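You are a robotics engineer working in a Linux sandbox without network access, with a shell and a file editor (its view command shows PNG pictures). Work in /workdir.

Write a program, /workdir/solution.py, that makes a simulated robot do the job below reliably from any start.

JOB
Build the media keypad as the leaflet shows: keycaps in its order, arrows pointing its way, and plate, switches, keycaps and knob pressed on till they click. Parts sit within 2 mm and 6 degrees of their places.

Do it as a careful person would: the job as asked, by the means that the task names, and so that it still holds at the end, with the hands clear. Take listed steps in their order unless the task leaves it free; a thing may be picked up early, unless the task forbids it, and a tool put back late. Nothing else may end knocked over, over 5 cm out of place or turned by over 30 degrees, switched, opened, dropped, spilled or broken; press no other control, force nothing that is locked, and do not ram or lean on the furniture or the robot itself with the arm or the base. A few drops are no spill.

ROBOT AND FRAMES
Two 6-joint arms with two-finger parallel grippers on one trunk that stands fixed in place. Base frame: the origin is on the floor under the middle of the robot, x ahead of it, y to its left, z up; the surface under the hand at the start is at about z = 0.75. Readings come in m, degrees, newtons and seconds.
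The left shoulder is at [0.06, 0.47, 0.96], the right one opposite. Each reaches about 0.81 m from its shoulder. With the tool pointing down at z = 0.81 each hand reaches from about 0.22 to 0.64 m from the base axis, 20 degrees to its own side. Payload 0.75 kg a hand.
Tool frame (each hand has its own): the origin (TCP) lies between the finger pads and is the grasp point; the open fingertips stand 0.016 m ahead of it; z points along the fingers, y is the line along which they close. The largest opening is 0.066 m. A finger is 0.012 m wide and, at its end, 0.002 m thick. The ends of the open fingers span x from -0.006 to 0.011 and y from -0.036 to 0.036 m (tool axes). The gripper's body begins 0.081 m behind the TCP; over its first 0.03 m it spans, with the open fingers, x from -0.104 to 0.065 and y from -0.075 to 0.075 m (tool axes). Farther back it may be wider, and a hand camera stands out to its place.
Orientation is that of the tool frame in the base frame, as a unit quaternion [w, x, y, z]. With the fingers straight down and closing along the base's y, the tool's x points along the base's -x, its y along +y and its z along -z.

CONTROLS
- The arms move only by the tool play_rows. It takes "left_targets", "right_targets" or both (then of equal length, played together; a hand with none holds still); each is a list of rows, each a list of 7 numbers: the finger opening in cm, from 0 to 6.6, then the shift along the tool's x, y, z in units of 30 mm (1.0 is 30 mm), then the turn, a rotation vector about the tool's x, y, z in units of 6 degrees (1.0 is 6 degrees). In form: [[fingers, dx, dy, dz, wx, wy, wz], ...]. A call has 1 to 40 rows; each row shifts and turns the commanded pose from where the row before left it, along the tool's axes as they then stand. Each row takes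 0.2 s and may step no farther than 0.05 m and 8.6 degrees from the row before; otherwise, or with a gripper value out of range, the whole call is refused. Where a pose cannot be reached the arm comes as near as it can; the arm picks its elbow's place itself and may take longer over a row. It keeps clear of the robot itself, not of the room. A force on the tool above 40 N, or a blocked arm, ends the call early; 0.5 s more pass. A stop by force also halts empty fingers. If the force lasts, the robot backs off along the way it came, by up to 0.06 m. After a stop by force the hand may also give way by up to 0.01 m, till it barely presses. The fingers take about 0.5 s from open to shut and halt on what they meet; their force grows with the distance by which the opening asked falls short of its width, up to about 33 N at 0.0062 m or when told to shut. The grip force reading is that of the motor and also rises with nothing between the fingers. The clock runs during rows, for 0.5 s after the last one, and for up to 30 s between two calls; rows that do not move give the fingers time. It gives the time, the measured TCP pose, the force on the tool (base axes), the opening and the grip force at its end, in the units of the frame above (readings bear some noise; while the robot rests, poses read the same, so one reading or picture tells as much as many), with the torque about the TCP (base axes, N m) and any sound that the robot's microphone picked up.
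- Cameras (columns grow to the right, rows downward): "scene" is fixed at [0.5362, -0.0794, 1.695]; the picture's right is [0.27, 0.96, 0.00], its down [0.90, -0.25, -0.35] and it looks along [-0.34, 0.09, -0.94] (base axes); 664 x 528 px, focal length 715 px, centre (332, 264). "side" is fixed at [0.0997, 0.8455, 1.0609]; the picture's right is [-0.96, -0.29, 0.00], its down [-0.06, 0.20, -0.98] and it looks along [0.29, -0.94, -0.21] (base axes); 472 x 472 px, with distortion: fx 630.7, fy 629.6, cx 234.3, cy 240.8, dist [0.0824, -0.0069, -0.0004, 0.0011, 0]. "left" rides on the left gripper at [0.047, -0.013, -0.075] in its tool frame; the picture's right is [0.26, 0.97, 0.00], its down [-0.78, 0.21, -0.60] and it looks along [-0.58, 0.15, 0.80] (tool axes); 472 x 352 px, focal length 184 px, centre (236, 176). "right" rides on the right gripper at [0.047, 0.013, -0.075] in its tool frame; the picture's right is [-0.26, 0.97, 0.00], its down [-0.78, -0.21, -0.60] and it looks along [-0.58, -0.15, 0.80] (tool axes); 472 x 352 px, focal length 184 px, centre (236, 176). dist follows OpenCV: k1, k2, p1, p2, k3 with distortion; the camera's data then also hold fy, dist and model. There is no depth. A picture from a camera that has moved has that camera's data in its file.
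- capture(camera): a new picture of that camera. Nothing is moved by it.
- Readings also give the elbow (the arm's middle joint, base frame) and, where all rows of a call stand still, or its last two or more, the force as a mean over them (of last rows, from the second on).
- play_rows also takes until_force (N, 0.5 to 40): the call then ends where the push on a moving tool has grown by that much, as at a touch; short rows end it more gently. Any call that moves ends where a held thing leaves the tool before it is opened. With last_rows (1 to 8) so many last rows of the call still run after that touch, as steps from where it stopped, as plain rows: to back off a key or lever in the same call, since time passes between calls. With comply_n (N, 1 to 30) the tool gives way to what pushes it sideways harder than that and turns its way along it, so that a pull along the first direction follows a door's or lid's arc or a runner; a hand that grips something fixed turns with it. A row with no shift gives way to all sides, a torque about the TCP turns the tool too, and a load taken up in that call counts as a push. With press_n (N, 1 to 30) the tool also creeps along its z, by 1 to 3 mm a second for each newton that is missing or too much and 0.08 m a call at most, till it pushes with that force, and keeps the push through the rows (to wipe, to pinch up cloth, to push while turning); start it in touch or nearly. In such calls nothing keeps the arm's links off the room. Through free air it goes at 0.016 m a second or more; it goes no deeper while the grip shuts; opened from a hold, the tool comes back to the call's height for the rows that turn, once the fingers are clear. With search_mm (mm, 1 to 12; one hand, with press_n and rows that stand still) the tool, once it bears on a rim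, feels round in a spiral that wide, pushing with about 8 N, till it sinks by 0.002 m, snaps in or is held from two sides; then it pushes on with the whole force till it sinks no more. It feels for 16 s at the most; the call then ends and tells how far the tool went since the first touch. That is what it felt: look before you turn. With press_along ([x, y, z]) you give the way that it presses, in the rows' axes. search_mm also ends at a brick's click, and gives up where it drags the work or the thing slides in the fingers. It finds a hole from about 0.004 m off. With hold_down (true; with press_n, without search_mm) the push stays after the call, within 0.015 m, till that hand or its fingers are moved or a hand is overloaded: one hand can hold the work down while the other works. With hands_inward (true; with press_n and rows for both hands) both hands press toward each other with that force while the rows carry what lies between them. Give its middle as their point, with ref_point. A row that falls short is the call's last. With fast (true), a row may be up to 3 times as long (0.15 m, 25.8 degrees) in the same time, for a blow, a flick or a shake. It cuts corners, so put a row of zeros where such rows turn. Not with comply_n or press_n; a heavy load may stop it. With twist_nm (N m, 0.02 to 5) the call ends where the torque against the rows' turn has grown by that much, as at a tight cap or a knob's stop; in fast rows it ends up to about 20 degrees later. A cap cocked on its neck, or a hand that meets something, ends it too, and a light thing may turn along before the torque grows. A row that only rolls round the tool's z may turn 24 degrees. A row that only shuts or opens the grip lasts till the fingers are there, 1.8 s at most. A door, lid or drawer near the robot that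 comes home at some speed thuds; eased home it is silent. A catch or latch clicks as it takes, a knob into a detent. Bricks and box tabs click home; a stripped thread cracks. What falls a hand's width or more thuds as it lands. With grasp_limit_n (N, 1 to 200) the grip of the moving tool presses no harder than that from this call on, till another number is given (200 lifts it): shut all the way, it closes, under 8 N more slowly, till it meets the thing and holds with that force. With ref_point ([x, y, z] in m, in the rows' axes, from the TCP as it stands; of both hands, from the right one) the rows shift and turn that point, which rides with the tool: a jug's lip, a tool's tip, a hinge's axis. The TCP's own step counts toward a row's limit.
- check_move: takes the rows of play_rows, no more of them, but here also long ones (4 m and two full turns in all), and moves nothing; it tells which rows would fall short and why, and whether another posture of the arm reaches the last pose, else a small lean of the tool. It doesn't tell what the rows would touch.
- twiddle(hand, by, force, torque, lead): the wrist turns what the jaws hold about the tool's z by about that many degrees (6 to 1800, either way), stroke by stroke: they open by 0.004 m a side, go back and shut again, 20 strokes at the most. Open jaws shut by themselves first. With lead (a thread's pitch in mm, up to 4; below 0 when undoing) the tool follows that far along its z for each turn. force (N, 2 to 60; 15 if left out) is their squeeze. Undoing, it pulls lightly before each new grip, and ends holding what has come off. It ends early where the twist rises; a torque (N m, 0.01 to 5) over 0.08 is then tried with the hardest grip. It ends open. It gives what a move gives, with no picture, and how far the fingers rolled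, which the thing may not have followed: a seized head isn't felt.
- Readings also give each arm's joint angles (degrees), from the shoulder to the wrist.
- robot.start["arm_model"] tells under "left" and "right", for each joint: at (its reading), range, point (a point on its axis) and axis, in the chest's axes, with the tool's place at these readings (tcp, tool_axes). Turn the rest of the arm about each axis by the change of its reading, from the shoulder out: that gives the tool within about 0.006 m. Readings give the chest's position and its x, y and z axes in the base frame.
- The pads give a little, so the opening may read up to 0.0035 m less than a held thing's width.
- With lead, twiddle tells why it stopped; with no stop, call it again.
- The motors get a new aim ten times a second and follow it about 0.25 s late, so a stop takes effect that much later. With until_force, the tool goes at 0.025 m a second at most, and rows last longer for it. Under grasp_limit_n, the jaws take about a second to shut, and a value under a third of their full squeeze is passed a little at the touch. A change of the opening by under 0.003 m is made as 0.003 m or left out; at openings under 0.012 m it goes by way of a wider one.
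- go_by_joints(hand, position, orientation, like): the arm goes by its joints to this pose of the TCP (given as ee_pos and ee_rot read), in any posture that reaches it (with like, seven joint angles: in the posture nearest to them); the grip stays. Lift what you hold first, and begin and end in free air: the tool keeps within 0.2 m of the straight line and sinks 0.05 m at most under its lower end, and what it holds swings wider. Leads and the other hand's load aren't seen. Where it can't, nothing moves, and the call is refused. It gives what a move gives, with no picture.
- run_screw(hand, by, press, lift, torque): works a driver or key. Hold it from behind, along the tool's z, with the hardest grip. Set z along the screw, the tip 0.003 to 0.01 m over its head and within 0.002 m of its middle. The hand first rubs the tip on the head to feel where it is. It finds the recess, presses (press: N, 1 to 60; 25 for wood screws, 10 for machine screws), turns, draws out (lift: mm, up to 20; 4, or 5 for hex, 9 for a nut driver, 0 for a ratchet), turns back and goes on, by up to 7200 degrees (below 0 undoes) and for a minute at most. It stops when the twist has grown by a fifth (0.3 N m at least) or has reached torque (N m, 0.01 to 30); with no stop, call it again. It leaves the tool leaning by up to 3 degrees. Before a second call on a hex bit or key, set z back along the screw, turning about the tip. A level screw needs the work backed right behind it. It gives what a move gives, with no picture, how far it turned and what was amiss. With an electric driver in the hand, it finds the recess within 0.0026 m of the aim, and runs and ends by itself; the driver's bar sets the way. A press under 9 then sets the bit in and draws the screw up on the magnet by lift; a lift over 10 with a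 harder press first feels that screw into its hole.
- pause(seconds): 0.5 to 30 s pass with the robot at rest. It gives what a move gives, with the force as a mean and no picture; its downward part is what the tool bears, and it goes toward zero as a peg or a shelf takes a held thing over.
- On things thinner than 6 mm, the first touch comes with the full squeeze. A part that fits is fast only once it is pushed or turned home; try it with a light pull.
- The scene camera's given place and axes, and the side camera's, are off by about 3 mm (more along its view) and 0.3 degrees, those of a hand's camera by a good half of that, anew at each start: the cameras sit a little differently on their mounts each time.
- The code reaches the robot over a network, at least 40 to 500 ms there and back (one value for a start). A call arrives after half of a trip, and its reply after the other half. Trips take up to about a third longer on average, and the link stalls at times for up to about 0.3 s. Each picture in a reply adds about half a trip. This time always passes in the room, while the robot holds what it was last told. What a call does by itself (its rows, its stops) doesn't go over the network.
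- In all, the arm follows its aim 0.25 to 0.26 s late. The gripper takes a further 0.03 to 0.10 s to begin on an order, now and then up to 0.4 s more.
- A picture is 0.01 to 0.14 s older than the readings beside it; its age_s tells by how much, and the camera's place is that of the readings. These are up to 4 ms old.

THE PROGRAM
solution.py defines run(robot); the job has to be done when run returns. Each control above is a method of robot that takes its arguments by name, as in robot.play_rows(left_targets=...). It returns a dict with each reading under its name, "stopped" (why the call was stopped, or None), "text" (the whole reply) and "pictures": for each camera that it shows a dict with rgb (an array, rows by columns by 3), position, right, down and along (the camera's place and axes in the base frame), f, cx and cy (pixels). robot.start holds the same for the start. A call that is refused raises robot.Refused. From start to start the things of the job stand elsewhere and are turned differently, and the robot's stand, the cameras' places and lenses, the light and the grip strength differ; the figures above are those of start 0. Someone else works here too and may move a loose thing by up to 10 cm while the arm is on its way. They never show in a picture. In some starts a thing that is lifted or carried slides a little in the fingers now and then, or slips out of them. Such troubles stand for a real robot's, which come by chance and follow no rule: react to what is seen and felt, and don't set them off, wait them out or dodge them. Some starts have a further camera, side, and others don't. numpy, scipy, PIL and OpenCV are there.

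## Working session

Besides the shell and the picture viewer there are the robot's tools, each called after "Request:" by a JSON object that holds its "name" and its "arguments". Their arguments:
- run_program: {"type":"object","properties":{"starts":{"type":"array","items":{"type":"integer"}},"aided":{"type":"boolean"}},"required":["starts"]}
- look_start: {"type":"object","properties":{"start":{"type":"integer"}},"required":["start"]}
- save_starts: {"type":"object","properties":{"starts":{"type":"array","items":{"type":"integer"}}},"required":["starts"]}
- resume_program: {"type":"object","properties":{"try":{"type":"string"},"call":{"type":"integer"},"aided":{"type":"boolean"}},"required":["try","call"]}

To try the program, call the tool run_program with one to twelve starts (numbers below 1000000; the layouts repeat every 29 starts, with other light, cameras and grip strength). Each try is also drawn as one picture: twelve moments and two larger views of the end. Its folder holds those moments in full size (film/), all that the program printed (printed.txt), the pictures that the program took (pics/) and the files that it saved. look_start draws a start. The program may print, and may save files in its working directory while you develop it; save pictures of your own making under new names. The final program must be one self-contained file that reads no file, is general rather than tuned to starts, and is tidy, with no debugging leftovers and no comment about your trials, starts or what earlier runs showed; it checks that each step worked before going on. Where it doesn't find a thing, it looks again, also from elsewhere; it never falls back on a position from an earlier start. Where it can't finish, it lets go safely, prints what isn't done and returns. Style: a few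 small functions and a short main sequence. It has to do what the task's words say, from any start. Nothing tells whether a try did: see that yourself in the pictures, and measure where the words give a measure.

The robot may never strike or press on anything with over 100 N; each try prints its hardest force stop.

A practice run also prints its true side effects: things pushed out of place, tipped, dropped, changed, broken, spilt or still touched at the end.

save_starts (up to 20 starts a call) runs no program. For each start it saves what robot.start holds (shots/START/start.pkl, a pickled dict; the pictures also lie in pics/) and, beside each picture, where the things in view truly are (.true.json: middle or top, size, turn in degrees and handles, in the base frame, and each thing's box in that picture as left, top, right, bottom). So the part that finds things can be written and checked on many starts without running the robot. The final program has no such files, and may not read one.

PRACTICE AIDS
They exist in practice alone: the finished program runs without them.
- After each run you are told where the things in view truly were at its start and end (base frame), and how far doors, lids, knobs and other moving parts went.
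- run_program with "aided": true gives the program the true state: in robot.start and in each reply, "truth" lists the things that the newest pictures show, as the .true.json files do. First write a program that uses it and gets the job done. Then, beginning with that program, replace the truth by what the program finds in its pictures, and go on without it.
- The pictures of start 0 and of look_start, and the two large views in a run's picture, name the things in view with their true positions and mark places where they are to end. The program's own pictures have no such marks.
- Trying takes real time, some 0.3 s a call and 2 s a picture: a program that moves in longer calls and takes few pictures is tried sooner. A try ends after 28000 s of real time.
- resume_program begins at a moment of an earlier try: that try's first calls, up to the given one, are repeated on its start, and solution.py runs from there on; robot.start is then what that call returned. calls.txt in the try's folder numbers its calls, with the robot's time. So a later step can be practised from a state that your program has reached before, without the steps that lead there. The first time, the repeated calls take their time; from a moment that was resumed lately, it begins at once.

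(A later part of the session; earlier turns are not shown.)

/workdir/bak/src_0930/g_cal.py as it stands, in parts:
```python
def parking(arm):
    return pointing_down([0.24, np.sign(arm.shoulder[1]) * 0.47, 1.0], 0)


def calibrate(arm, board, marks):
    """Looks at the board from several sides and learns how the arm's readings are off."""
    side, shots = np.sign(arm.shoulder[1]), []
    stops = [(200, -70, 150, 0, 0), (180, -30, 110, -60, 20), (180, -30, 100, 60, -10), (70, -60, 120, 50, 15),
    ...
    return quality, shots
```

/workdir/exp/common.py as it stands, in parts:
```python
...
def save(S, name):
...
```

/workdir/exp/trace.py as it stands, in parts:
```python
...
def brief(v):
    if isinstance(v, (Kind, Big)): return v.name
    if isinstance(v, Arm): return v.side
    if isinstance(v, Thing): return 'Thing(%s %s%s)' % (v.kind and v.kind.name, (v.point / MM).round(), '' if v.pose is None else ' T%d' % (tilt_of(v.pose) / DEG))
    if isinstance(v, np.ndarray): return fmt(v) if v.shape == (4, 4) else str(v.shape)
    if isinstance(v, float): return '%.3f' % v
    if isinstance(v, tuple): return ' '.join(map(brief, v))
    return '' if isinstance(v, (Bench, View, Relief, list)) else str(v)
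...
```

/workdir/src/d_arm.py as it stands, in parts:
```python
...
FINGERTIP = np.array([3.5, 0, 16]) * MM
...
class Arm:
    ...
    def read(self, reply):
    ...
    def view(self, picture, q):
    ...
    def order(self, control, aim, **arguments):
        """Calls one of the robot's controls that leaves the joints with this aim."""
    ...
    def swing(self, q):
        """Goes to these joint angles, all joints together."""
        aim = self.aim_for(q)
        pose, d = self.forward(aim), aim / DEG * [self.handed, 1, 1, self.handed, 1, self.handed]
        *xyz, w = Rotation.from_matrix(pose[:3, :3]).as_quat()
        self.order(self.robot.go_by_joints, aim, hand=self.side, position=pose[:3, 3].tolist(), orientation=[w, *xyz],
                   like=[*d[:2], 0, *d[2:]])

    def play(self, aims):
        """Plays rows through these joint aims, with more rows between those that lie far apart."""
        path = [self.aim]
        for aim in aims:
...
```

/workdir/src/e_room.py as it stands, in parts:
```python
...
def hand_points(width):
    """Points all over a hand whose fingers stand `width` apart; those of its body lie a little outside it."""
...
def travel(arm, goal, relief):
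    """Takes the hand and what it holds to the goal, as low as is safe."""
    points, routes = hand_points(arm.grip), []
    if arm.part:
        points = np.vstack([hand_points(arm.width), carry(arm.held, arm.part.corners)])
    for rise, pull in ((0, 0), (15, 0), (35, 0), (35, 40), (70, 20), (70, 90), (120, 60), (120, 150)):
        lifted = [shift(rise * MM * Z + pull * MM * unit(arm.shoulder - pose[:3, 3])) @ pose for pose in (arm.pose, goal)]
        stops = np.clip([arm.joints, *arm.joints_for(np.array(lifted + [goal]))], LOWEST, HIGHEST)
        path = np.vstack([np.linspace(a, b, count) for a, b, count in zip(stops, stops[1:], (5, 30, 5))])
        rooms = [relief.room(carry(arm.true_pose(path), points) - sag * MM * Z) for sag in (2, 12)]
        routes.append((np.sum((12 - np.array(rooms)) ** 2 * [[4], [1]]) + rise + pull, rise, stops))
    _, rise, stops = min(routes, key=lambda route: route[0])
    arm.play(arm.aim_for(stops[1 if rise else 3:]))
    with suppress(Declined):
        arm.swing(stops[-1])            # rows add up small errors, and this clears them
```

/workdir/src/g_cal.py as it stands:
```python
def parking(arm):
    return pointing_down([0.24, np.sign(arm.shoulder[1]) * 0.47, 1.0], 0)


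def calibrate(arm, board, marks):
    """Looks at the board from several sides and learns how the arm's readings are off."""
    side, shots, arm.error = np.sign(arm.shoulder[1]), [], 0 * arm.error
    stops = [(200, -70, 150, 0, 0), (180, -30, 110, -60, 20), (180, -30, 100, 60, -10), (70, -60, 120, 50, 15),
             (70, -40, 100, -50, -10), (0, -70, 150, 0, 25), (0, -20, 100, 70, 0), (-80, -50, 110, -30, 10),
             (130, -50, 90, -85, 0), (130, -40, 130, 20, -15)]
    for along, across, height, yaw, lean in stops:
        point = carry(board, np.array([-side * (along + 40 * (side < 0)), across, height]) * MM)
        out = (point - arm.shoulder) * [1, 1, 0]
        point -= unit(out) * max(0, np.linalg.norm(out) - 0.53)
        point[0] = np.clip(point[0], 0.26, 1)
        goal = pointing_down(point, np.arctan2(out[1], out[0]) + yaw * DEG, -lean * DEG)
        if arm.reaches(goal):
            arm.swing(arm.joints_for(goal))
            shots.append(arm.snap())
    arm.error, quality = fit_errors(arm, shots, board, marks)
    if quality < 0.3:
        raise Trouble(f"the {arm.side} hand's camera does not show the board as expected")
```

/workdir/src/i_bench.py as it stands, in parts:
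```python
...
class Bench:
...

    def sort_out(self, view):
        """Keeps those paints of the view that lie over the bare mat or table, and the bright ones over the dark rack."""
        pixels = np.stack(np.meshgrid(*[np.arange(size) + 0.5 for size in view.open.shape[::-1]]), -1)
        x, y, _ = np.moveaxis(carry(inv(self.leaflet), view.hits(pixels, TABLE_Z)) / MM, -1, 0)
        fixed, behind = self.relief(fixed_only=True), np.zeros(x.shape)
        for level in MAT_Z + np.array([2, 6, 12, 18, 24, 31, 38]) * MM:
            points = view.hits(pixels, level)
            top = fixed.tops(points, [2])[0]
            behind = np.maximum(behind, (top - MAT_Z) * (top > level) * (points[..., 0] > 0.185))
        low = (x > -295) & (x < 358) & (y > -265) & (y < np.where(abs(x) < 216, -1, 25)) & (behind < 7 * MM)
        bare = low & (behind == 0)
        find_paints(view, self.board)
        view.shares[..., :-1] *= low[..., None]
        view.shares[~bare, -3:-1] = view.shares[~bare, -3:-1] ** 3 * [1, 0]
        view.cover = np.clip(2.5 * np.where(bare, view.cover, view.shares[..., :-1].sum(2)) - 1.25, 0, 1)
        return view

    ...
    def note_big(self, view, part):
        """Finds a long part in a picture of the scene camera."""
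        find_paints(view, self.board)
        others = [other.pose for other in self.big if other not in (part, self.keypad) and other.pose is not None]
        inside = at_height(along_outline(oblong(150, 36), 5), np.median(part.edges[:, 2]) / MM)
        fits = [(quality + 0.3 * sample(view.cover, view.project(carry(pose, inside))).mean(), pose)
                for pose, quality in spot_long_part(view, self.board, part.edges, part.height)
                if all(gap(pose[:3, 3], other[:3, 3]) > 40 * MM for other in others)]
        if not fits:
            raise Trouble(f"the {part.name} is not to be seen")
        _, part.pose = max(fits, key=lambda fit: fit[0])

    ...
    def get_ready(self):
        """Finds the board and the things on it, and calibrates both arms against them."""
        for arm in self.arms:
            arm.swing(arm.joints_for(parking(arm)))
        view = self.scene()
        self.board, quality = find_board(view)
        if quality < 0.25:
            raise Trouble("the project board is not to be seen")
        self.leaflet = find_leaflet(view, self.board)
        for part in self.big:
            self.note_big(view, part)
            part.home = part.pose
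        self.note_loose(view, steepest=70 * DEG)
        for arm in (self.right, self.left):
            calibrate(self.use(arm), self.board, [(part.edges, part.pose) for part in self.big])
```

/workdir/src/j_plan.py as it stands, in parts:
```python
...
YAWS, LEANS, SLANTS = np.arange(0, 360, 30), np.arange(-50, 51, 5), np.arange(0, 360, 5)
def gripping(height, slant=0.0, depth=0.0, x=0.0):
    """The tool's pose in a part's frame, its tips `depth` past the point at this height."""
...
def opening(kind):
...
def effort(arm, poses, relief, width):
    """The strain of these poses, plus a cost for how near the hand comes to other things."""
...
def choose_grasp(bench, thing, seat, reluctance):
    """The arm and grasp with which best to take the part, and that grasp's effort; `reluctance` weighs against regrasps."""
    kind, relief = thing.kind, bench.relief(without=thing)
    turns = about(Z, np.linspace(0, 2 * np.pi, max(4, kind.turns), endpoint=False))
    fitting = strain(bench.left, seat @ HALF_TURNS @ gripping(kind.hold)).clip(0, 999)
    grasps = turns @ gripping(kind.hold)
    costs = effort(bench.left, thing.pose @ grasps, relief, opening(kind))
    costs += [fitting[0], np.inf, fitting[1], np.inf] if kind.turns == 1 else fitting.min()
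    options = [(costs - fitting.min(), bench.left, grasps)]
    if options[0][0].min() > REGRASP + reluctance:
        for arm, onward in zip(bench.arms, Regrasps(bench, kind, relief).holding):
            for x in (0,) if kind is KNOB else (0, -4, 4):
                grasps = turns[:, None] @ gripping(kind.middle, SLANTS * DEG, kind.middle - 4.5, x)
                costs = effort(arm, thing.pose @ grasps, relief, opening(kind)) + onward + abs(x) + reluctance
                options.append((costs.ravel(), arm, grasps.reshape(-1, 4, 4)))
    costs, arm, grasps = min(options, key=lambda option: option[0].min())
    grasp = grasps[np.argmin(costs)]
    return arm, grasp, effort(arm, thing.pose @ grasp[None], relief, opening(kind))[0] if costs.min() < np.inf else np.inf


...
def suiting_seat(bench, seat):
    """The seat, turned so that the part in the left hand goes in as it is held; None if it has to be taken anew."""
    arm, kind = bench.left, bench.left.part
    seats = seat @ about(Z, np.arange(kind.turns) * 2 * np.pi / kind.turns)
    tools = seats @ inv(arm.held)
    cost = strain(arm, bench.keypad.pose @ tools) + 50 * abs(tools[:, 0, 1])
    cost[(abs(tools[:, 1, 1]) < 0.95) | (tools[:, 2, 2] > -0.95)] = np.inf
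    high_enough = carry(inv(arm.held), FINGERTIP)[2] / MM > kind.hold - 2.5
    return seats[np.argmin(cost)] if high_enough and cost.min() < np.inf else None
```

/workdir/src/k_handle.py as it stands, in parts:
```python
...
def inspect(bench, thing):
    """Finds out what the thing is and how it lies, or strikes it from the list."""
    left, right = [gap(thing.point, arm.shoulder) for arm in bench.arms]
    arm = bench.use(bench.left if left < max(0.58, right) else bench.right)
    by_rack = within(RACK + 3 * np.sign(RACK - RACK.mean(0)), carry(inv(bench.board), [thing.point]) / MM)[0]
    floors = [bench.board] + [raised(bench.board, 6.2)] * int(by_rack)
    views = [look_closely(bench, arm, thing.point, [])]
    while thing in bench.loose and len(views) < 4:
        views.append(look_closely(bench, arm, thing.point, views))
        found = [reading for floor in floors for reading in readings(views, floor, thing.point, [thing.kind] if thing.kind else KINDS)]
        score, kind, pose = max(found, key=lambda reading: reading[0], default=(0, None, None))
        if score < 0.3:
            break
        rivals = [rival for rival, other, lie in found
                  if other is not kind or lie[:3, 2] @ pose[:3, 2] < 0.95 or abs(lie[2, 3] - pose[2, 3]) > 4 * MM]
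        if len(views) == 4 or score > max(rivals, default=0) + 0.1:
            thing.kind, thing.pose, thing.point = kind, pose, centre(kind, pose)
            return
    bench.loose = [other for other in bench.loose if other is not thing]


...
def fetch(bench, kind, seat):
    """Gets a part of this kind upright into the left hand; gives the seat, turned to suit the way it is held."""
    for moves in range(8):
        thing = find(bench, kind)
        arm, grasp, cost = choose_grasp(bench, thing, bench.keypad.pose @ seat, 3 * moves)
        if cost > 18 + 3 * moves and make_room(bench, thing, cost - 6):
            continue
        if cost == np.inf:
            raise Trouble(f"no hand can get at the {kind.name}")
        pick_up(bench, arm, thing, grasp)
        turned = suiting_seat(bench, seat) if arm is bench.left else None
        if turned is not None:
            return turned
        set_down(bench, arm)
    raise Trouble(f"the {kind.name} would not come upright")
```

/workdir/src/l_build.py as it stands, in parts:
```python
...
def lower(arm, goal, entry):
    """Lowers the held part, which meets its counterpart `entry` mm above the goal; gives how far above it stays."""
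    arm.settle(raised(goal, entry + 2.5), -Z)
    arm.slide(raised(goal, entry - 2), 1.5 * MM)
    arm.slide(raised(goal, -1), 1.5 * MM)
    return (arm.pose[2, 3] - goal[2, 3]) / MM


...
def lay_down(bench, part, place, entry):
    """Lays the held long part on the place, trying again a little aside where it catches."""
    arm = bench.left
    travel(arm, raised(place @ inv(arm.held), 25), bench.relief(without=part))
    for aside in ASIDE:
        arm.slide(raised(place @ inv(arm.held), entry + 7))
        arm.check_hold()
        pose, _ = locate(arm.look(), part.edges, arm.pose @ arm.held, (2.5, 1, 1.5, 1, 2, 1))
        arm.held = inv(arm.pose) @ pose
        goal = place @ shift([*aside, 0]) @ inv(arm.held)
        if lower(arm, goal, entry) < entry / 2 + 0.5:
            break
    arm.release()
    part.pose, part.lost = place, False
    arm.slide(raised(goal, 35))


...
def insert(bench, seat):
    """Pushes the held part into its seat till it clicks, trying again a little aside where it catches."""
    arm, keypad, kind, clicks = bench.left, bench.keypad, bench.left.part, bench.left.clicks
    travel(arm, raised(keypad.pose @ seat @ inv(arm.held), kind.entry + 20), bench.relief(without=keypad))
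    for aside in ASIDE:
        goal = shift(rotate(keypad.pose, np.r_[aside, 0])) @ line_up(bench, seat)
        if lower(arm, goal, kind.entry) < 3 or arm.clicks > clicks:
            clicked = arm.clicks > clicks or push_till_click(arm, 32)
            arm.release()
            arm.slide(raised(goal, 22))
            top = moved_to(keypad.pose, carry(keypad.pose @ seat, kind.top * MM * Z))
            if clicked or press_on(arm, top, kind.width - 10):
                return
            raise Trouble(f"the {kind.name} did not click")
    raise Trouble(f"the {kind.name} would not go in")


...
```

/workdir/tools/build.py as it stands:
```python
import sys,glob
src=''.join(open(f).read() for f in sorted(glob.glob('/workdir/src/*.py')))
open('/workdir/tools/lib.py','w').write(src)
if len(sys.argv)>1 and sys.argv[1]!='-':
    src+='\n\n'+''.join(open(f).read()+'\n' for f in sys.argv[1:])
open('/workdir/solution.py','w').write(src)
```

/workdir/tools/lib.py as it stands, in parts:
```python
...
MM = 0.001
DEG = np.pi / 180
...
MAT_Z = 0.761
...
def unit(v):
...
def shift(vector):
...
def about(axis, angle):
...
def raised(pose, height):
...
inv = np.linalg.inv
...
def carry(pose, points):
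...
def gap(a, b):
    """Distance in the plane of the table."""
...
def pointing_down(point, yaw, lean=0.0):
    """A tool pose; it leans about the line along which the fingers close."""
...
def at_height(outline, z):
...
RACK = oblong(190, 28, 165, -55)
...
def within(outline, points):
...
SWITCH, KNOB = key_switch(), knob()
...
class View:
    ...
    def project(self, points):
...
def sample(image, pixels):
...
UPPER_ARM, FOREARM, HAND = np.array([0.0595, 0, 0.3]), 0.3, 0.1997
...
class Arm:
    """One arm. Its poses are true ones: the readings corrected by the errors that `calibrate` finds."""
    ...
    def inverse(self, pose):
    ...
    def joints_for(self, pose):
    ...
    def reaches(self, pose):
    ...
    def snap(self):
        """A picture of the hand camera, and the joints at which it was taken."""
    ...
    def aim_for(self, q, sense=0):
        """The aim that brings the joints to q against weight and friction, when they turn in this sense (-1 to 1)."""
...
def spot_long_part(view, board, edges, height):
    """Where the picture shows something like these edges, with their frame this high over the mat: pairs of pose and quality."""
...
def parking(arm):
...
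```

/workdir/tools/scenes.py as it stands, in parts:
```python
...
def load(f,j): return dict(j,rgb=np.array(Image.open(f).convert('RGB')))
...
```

```bash
cd /workdir && python3 - <<'E'
import re
def sub(f, a, b):
    s = open('src/' + f).read(); assert s.count(a) == 1, (f, a, s.count(a)); open('src/' + f, 'w').write(s.replace(a, b))
sub('d_arm.py', '''        self.order(self.robot.go_by_joints, aim, hand=self.side, position=pose[:3, 3].tolist(), orientation=[w, *xyz],
                   like=[*d[:2], 0, *d[2:]])
''', '''        try:
            self.order(self.robot.go_by_joints, aim, hand=self.side, position=pose[:3, 3].tolist(), orientation=[w, *xyz],
                       like=[*d[:2], 0, *d[2:]])
        except Declined:
            self.play([aim])
''')
sub('e_room.py', '''    with suppress(Declined):
        arm.swing(stops[-1])            # rows add up small errors, and this clears them
''', '''    arm.swing(stops[-1])                # rows add up small errors, and this clears them
''')
sub('g_cal.py', '''    return pointing_down([0.24, np.sign(arm.shoulder[1]) * 0.47, 1.0], 0)
''', '''    """The arm drawn in, and swung outward as far as it takes to leave the table in the scene camera's sight."""
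    eye = np.array(arm.robot.start["pictures"]["scene"]["position"])
    swings = np.sign(arm.shoulder[1]) * np.arange(0, 91, 15) * DEG
    poses = shift(arm.shoulder) @ about(Z, swings) @ pointing_down([0.18, 0, 0.04], 0)
    rays = carry(poses, hand_points(66 * MM)) - eye
    shadows = eye + rays * (MAT_Z - eye[2]) / rays[..., 2:]
    hidden = (abs(shadows[..., :2] - [0.42, 0.12]) < [0.25, 0.42]).all(-1).mean(1)
    return poses[np.argmin(hidden + 0.02 * abs(swings))]
''')
sub('i_bench.py', '''        fits = [(quality + 0.3 * sample(view.cover, view.project(carry(pose, inside))).mean(), pose)
                for pose, quality in spot_long_part(view, self.board, part.edges, part.height)
''', '''        at_home = lambda pose: part.home is not None and gap(pose[:3, 3], part.home[:3, 3]) < 12 * MM
        fits = [(quality + 0.3 * sample(view.cover, view.project(carry(pose, inside))).mean()
                 + 0.15 * at_home(pose) - 0.15 * self.over_rack(pose[:3, 3]), pose)
                for pose, quality in spot_long_part(view, self.board, part.edges, part.height)
''')
sub('i_bench.py', '''    def sort_out(self, view):''', '''    def over_rack(self, point):
        return bool((abs(carry(inv(self.board), point)[:2] / MM - RACK.mean(0)) < np.ptp(RACK, axis=0) / 2 + 3).all())

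    def sort_out(self, view):''')
sub('i_bench.py', '''        for part in self.big:
            self.note_big(view, part)
            part.home = part.pose
''', '''        self.plate.home, self.circuit.home = self.board @ shift(np.array([[-195, -45, 8], [-195, 45, 8]]) * MM)
        for part in self.big:
            self.note_big(view, part)
''')
sub('k_handle.py', '''    by_rack = within(RACK + 3 * np.sign(RACK - RACK.mean(0)), carry(inv(bench.board), [thing.point]) / MM)[0]
    floors = [bench.board] + [raised(bench.board, 6.2)] * int(by_rack)
''', '''    floors = [bench.board] + [raised(bench.board, 6.2)] * bench.over_rack(thing.point)
''')
sub('j_plan.py', '''            for x in (0,) if kind is KNOB else (0, -4, 4):
                grasps = turns[:, None] @ gripping(kind.middle, SLANTS * DEG, kind.middle - 4.5, x)
                costs = effort(arm, thing.pose @ grasps, relief, opening(kind)) + onward + abs(x) + reluctance
''', '''            for x, height, fault in [(0, 4.5, 0), (0, 7.8, 8)] + [(-4, 4.5, 4), (4, 4.5, 4)] * (kind is not KNOB):
                grasps = turns[:, None] @ gripping(kind.middle, SLANTS * DEG, max(kind.middle - height, -0.8), x)
                costs = effort(arm, thing.pose @ grasps, relief, opening(kind)) + onward + fault + reluctance
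''')
sub('j_plan.py', '''    high_enough = carry(inv(arm.held), FINGERTIP)[2] / MM > kind.hold - 2.5
    return seats[np.argmin(cost)] if high_enough and cost.min() < np.inf else None
''', '''    return seats[np.argmin(cost)] if cost.min() < np.inf else None
''')
sub('k_handle.py', '''    for moves in range(8):''', '''    for moves in range(12):''')
sub('k_handle.py', '''        turned = suiting_seat(bench, seat) if arm is bench.left else None
''', '''        high_enough = carry(inv(arm.held), FINGERTIP)[2] / MM > kind.hold - 3.5
        turned = suiting_seat(bench, seat) if arm is bench.left and high_enough else None
''')
sub('l_build.py', '''meets its counterpart `entry` mm above the goal; gives how far above it stays."""''', '''meets its counterpart `entry` mm above the goal; gives by how many mm it misses."""''')
sub('l_build.py', '''    return (arm.pose[2, 3] - goal[2, 3]) / MM
''', '''    return (arm.pose - goal)[:3, 3] / MM
''')
sub('l_build.py', '''if lower(arm, goal, entry) < entry / 2 + 0.5:''', '''if lower(arm, goal, entry)[2] < entry / 2 + 0.5:''')
sub('l_build.py', '''        if lower(arm, goal, kind.entry) < 3 or arm.clicks > clicks:
''', '''        *beside, above = lower(arm, goal, kind.entry)
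        if above < 3 and np.hypot(*beside) < 2 or arm.clicks > clicks:
''')
s = open('exp/trace.py').read()
s = s.replace("else str(v.shape)", "else str(v.round(1)) if v.shape == (3,) else str(v.shape)")
open('exp/trace.py', 'w').write(s)
E
python3 tools/build.py exp/trace.py; cat tools/dv.py | head -40; cat tools/t_big.py; cat tools/t_low.py; cat tools/t_seq.py
```

```text
from lib import *
import pickle,types,sys,time
from mont import mont
np.set_printoptions(precision=2,suppress=True,linewidth=170)
def arms(log):
    A={}
    for h in ('left','right'):
        A[h]=Arm(types.SimpleNamespace(start=log['start']),h); A[h].error=log['err'][h]
    return A
def bgr(v): return np.ascontiguousarray(v.image[...,::-1].clip(0,255).astype(np.uint8))
def zoom(pic,c,r,size):
    s=size/(2*r); M=np.array([[s,0,-s*(c[0]-.5-r)-.5],[0,s,-s*(c[1]-.5-r)-.5]])
    im=cv2.warpAffine(np.ascontiguousarray(pic[...,::-1]).clip(0,255).astype(np.uint8),M,(size,size),flags=cv2.INTER_CUBIC)
    return im,lambda p:(np.asarray(p)-c+r)*s
def dots(im,P,col=(255,0,255),r=1):
    for p in P: cv2.circle(im,(int(p[0]*8-4),int(p[1]*8-4)),r*8,col,-1,cv2.LINE_AA,3)
from dv import *
from truth import things
from multiprocessing import Pool
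from scenes import *
S=scenes()
def one(n):
    v=View(load(*S[n])); B,q=find_board(v); T=things(n%29)+things(n%29+29); out='%d q%.2f'%(n,q); t0=time.process_time()
    for name,E,h in (('circuit',CIRCUIT_EDGES,8),('switch plate',PLATE_EDGES,8),('case',CASE_EDGES,0)):
        t=[x for x in T if name in x['name']][0]; F=sorted(spot_long_part(v,B,E,h),key=lambda f:-f[1])
        good=lambda p:gap(p[:3,3],t['centre'])<.008 and abs(wrap(yaw_of(p)-t['yaw']*DEG,np.pi))<.06
        right=lambda p:good(p) and abs(wrap(yaw_of(p)-t['yaw']*DEG))<.06
        others=[x['centre'] for x in T if x['name']!=t['name'] and any(k in x['name'] for k in ('circuit','switch plate','case'))]
        far=lambda p:min(gap(p[:3,3],o) for o in others)>.03
        m=lambda f:max([q for p,q in F if f(p)],default=0)
        out+=' | %s right %.2f flip %.2f wrong %.2f far %.2f'%(name[:4],m(right),m(lambda p:good(p) and not right(p)),m(lambda p:not good(p)),m(lambda p:not good(p) and far(p)))
    return out+' %.1fs'%(time.process_time()-t0)
for l in Pool(2).imap(one,[int(a) for a in sys.argv[1:]] or sorted(S)): print(l)
import sys,glob,re
for d in sorted(glob.glob(f'/workdir/runs/{sys.argv[1]}*')):
    print(d); cur=None; out=''
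    for l in open(d+'/out.txt'):
        l=l.strip()
        m=re.match(r'> (insert|move_big|press_on) #(\d+) t\d+ *(\D*)',l)
        if m:
            if out: print(out)
            out='  %s %s:'%(m[2],(m[3] or m[1])[:7]); cur=m[1]
        elif l.startswith('> pick_up') or l.startswith('> set_down') or l.startswith('> inspect'): cur=None
        elif cur and l.startswith('slide'): out+=' %.1f'%-float(re.match(r'slide \[\S+ \S+ (\S+)',l)[1])
        elif cur and l.startswith('< lower'): out+=' |'
        elif cur and l.startswith('push') and not l.startswith('push 0'): m=re.match(r'push (\S+) \[\S+ \S+ (\S+)',l); out+=' p%s:%s'%(m[1],m[2])
        elif cur and l.startswith('!!'): out+=' SNAP' if 'snap' in l or 'click' in l else ' STOP'
        elif l.startswith('TROUBLE'): out+=' '+l[:40]
    print(out)
import sys,glob,re
for d in sorted(sum([glob.glob(f'/workdir/runs/{a}*') for a in sys.argv[1:]],[])):
    print(d); out=''; n=0
    for l in open(d+'/out.txt'):
        l=l.strip()
        if l.startswith(('> fit_','end')):
            if n>2 or '!' in out: print(out)
            out='  '+' '.join(l.split()[2:6:2]); n=0
        elif l.startswith('> pick_up') or l.startswith('> move_into'):
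            m=re.search(r'Thing\((\S+).*\[ *(\S+) +(\S+) +(\S+)\] T(\d+)',l); out+=' | %s%s %s,%s,%s T%s'%('open ' if 'move_into' in l else '',m[1][:3]+('R' if 'right' in l else 'L'),m[2][:-1],m[3][:-1],m[4][:-1],m[5]); n+=1
        elif l.startswith('TROUBLE'): out+=' !'+l[8:40]
        elif l.startswith(('> look_over','> tip','> clear')): out+=' !'+l[2:11]
```

```bash
cd /workdir/tools && cat scenes.py; cat > t_park.py <<'E'
from dv import *
import glob
for n in range(40):
    st=pickle.load(open(f'/workdir/shots/{n}/start.pkl','rb')); r=types.SimpleNamespace(start=st); out='%d %s'%(n,np.round(st['pictures']['scene']['position'],2))
    for h in ('left','right'):
        a=Arm(r,h); p=parking(a); q=a.joints_for(p); out+=' %s %d'%(h,round(q[0]/DEG))
        assert a.reaches(p)
    print(out,end=' | ' if n%3<2 else '\n')
E
python3 t_park.py
```

```text
import glob,json,re,numpy as np
from PIL import Image
def scenes():
    out={}
    for f in sorted(glob.glob('/workdir/runs/*/pics/00[2-5]_scene.png')):
        n=int(re.search(r'start(\d+)',f)[1]); j=json.load(open(f[:-3]+'json')); out[n]=(f,j)
    return out
def load(f,j): return dict(j,rgb=np.array(Image.open(f).convert('RGB')))
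if __name__=='__main__':
    S=scenes(); print(sorted(S)); print(list(S.values())[0])
0 [ 0.54 -0.08  1.7 ] left 0 right 0 | 1 [ 0.07 -0.04  1.72] left 0 right 0 | 2 [0.21 0.12 1.77] left 15 right 0
3 [0.19 0.23 1.79] left 30 right 0 | 4 [ 0.46 -0.13  1.74] left 0 right 0 | 5 [0.19 0.09 1.77] left 15 right 0
6 [0.09 0.02 1.75] left 0 right 0 | 7 [0.62 0.13 1.72] left 0 right 0 | 8 [-0.08 -0.37  1.48] left 0 right 0
9 [ 0.05 -0.23  1.71] left 0 right 0 | 10 [-0.04  0.3   1.69] left 30 right 0 | 11 [-0.04  0.17  1.69] left 15 right 0
12 [ 0.62 -0.02  1.68] left 0 right 0 | 13 [0.36 0.02 1.76] left 0 right 0 | 14 [-0.07  0.24  1.69] left 30 right 0
15 [-0.1  -0.34  1.42] left 0 right 0 | 16 [-0.04 -0.04  1.72] left 0 right 0 | 17 [0.08 0.09 1.75] left 15 right 0
18 [-0.04 -0.04  1.71] left 0 right 0 | 19 [0.51 0.15 1.73] left 0 right 0 | 20 [0.16 0.03 1.78] left 0 right 0
21 [0.67 0.08 1.71] left 0 right 0 | 22 [0.14 0.69 1.46] left 90 right 0 | 23 [ 0.26 -0.06  1.8 ] left 0 right 0
24 [0.17 0.11 1.74] left 15 right 0 | 25 [ 0.07 -0.04  1.74] left 0 right 0 | 26 [0.71 0.28 1.7 ] left 0 right 0
27 [0.01 0.15 1.75] left 15 right 0 | 28 [0.07 0.29 1.73] left 30 right 0 | 29 [ 0.72 -0.06  1.59] left 0 right 0
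30 [ 0.37 -0.01  1.73] left 0 right 0 | 31 [0.5  0.06 1.75] left 0 right 0 | 32 [0.04 0.24 1.77] left 30 right 0
33 [0.03 0.14 1.74] left 15 right 0 | 34 [0.16 0.18 1.75] left 15 right 0 | 35 [0.05 0.08 1.74] left 15 right 0
36 [0.63 0.11 1.72] left 0 right 0 | 37 [0.09 0.17 1.73] left 15 right 0 | 38 [ 0.17 -0.06  1.76] left 0 right 0
39 [0.33 0.2  1.74] left 15 right 0 | 
```

```bash
cd /workdir && python3 - <<'E'
s = open('src/g_cal.py').read()
a, b = s.index('def parking'), s.index('def calibrate')
s = s[:a] + '''def parking(arm):
    """The arm drawn in, or swung outward as far as it takes to leave the table in the scene camera's sight."""
    eye = np.array(arm.robot.start["pictures"]["scene"]["position"])
    swings, reaches = np.sign(arm.shoulder[1]) * np.r_[0:91:15, 90] * DEG, np.array([0.18] * 7 + [0.4])
    poses = shift(arm.shoulder) @ about(Z, swings) @ pointing_down(np.outer(reaches, X) + 0.04 * Z, 0)
    elbows = carry(shift(arm.shoulder) @ about(Z, swings) @ about(Y, arm.inverse(poses)[:, 1]), UPPER_ARM)
    limbs = np.linspace(carry(poses, -HAND * Z), [elbows, poses[:, :3, 3]], 8).reshape(16, -1, 1, 3)
    sights = unit(at_height(np.mgrid[200:651:30, -280:521:30].reshape(2, -1).T, MAT_Z / MM) - eye)
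    hidden = (np.linalg.norm(np.cross(limbs - eye, sights), axis=-1) < 0.07).any(0).mean(-1)
    return poses[np.argmin(hidden + 0.01 * abs(swings) + 0.3 * reaches)]


''' + s[b:]
s = s.replace("np.linspace(carry(poses, -HAND * Z), [elbows, poses[:, :3, 3]], 8)", "np.linspace(carry(poses, -HAND * Z)[None], [elbows, poses[:, :3, 3]], 8)")
open('src/g_cal.py', 'w').write(s)
E
cat > exp/e20.py <<'E'
def run(robot):
    from PIL import Image
    arm = Arm(robot, 'left'); ims = []
    if 'side' in robot.start['pictures']: print(np.round(robot.start['pictures']['side']['position'], 2))
    for yaw, lean in ((90, 60), (60, 60), (120, 60)):
        arm.play([arm.aim_for(arm.inverse(shift(arm.shoulder) @ about(Z, yaw * DEG) @ pointing_down([0.33, 0, 0.1], 0, -lean * DEG)))])
        ims.append(arm.snap()[0]['rgb'])
    Image.fromarray(np.hstack(ims)).save('around.png')
E
python3 tools/build.py exp/e20.py; cd tools; python3 t_park.py | tr -d '[]' | sed 's/right 0//g; s/left //g; s/  */ /g' | tr '\n' '|'; python3 - <<'E'
from dv import *
st=pickle.load(open('/workdir/shots/0/start.pkl','rb'))
print()
for az in range(0,360,20):
    eye=np.array([.4,.12,1.45])+.62*np.array([np.cos(az*DEG),np.sin(az*DEG),0]); st['pictures']['scene']['position']=eye
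    print(az,eye,[parking(Arm(types.SimpleNamespace(start=st),h))[:2,3] for h in ('left','right')])
E
```

```text
0 0.54 -0.08 1.7 0 | 1 0.07 -0.04 1.72 0 | 2 0.21 0.12 1.77 15 |3 0.19 0.23 1.79 15 | 4 0.46 -0.13 1.74 0 | 5 0.19 0.09 1.77 15 |6 0.09 0.02 1.75 0 | 7 0.62 0.13 1.72 0 | 8 -0.08 -0.37 1.48 0 |9 0.05 -0.23 1.71 0 | 10 -0.04 0.3 1.69 15 | 11 -0.04 0.17 1.69 15 |12 0.62 -0.02 1.68 0 | 13 0.36 0.02 1.76 0 | 14 -0.07 0.24 1.69 15 |15 -0.1 -0.34 1.42 0 | 16 -0.04 -0.04 1.72 0 | 17 0.08 0.09 1.75 15 |18 -0.04 -0.04 1.71 0 | 19 0.51 0.15 1.73 0 | 20 0.16 0.03 1.78 0 |21 0.67 0.08 1.71 0 | 22 0.14 0.69 1.46 90 | 23 0.26 -0.06 1.8 0 |24 0.17 0.11 1.74 15 | 25 0.07 -0.04 1.74 0 | 26 0.71 0.28 1.7 0 |27 0.01 0.15 1.75 15 | 28 0.07 0.29 1.73 30 | 29 0.72 -0.06 1.59 0 |30 0.37 -0.01 1.73 0 | 31 0.5 0.06 1.75 0 | 32 0.04 0.24 1.77 15 |33 0.03 0.14 1.74 15 | 34 0.16 0.18 1.75 15 | 35 0.05 0.08 1.74 15 |36 0.63 0.11 1.72 0 | 37 0.09 0.17 1.73 15 | 38 0.17 -0.06 1.76 0 |39 0.33 0.2 1.74 15 | 
0 [1.02 0.12 1.45] [array([0.24, 0.47]), array([ 0.24, -0.47])]
20 [0.98 0.33 1.45] [array([0.24, 0.47]), array([ 0.24, -0.47])]
40 [0.87 0.52 1.45] [array([0.24, 0.47]), array([ 0.24, -0.47])]
60 [0.71 0.66 1.45] [array([0.24, 0.47]), array([ 0.24, -0.47])]
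80 [0.51 0.73 1.45] [array([0.22, 0.56]), array([ 0.24, -0.47])]
100 [0.29 0.73 1.45] [array([0.15, 0.63]), array([ 0.24, -0.47])]
120 [0.09 0.66 1.45] [array([0.06, 0.65]), array([ 0.24, -0.47])]
140 [-0.07  0.52  1.45] [array([0.06, 0.87]), array([ 0.24, -0.47])]
160 [-0.18  0.33  1.45] [array([0.23, 0.52]), array([ 0.24, -0.47])]
180 [-0.22  0.12  1.45] [array([0.24, 0.47]), array([ 0.24, -0.47])]
200 [-0.18 -0.09  1.45] [array([0.24, 0.47]), array([ 0.24, -0.47])]
220 [-0.07 -0.28  1.45] [array([0.24, 0.47]), array([ 0.24, -0.47])]
240 [ 0.09 -0.42  1.45] [array([0.24, 0.47]), array([ 0.24, -0.47])]
260 [ 0.29 -0.49  1.45] [array([0.24, 0.47]), array([ 0.23, -0.52])]
280 [ 0.51 -0.49  1.45] [array([0.24, 0.47]), array([ 0.24, -0.47])]
300 [ 0.71 -0.42  1.45] [array([0.24, 0.47]), array([ 0.24, -0.47])]
320 [ 0.87 -0.28  1.45] [array([0.24, 0.47]), array([ 0.24, -0.47])]
340 [ 0.98 -0.09  1.45] [array([0.24, 0.47]), array([ 0.24, -0.47])]
```

Request:
{"name": "run_program", "arguments": {"starts": [0], "aided": true}}

```text
start 0: the program ran to its end; ended at 11 s after 6 calls; force stops 0; side effects: none; picture: runs/043_start0/film.png
truly, at the start (base frame, m): keypad case middle [0.351, 0.094, 0.774], turned 3.0 degrees; keypad circuit board middle [0.385, 0.255, 0.779], turned -90.0 degrees; switch plate middle [0.295, 0.255, 0.771], turned -90.0 degrees; key switch middle [0.256, -0.157, 0.768], turned -98.0 degrees; key switch middle [0.247, 0.016, 0.768], turned 154.0 degrees; key switch middle [0.226, 0.127, 0.757], turned 175.0 degrees; key switch middle [0.223, -0.247, 0.757], turned 48.0 degrees; key switch middle [0.462, -0.039, 0.757], turned 90.0 degrees; keycap middle [0.415, -0.104, 0.765], turned 30.0 degrees; keycap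 middle [0.416, -0.053, 0.765], turned -170.0 degrees; keycap middle [0.349, -0.014, 0.765], turned 167.0 degrees; keycap middle [0.436, 0.017, 0.765], turned 20.0 degrees; keycap middle [0.229, -0.044, 0.762], turned -109.0 degrees; knurled knob middle [0.309, -0.234, 0.769], turned -143.0 degrees; project board middle [0.34, 0.06, 0.759], turned -90.0 degrees; leaflet middle [0.568, 0.06, 0.883], turned -90.0 degrees
truly, at the end (base frame, m): keypad case middle [0.351, 0.094, 0.774], turned 3.0 degrees; keypad circuit board middle [0.385, 0.255, 0.779], turned -90.0 degrees; switch plate middle [0.295, 0.255, 0.771], turned -90.0 degrees; key switch middle [0.256, -0.157, 0.768], turned -98.0 degrees; key switch middle [0.247, 0.016, 0.768], turned 154.0 degrees; key switch middle [0.226, 0.127, 0.757], turned 175.0 degrees; key switch middle [0.223, -0.247, 0.757], turned 48.0 degrees; key switch middle [0.462, -0.039, 0.757], turned 90.0 degrees; keycap middle [0.415, -0.104, 0.765], turned 30.0 degrees; keycap middle [0.416, -0.053, 0.765], turned -170.0 degrees; keycap middle [0.349, -0.014, 0.765], turned 167.0 degrees; keycap middle [0.436, 0.017, 0.765], turned 20.0 degrees; keycap middle [0.229, -0.044, 0.762], turned -109.0 degrees; knurled knob middle [0.309, -0.234, 0.769], turned -143.0 degrees; precision screwdriver middle [0.573, -0.222, 0.756], turned -6.0 degrees; precision screwdriver middle [0.583, -0.254, 0.756], turned 3.0 degrees
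[0.1  0.85 1.06]
```

View /workdir/runs/043_start0/around.png

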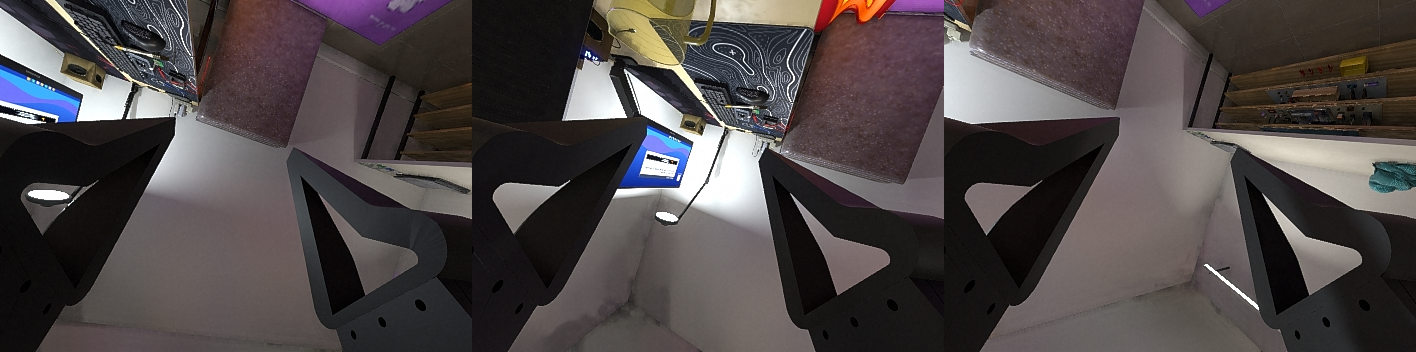

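```bash
cd /workdir && python3 tools/build.py exp/trace.py && python3 -c "import ast;ast.parse(open('solution.py').read())"
```

```text
(no output)
```

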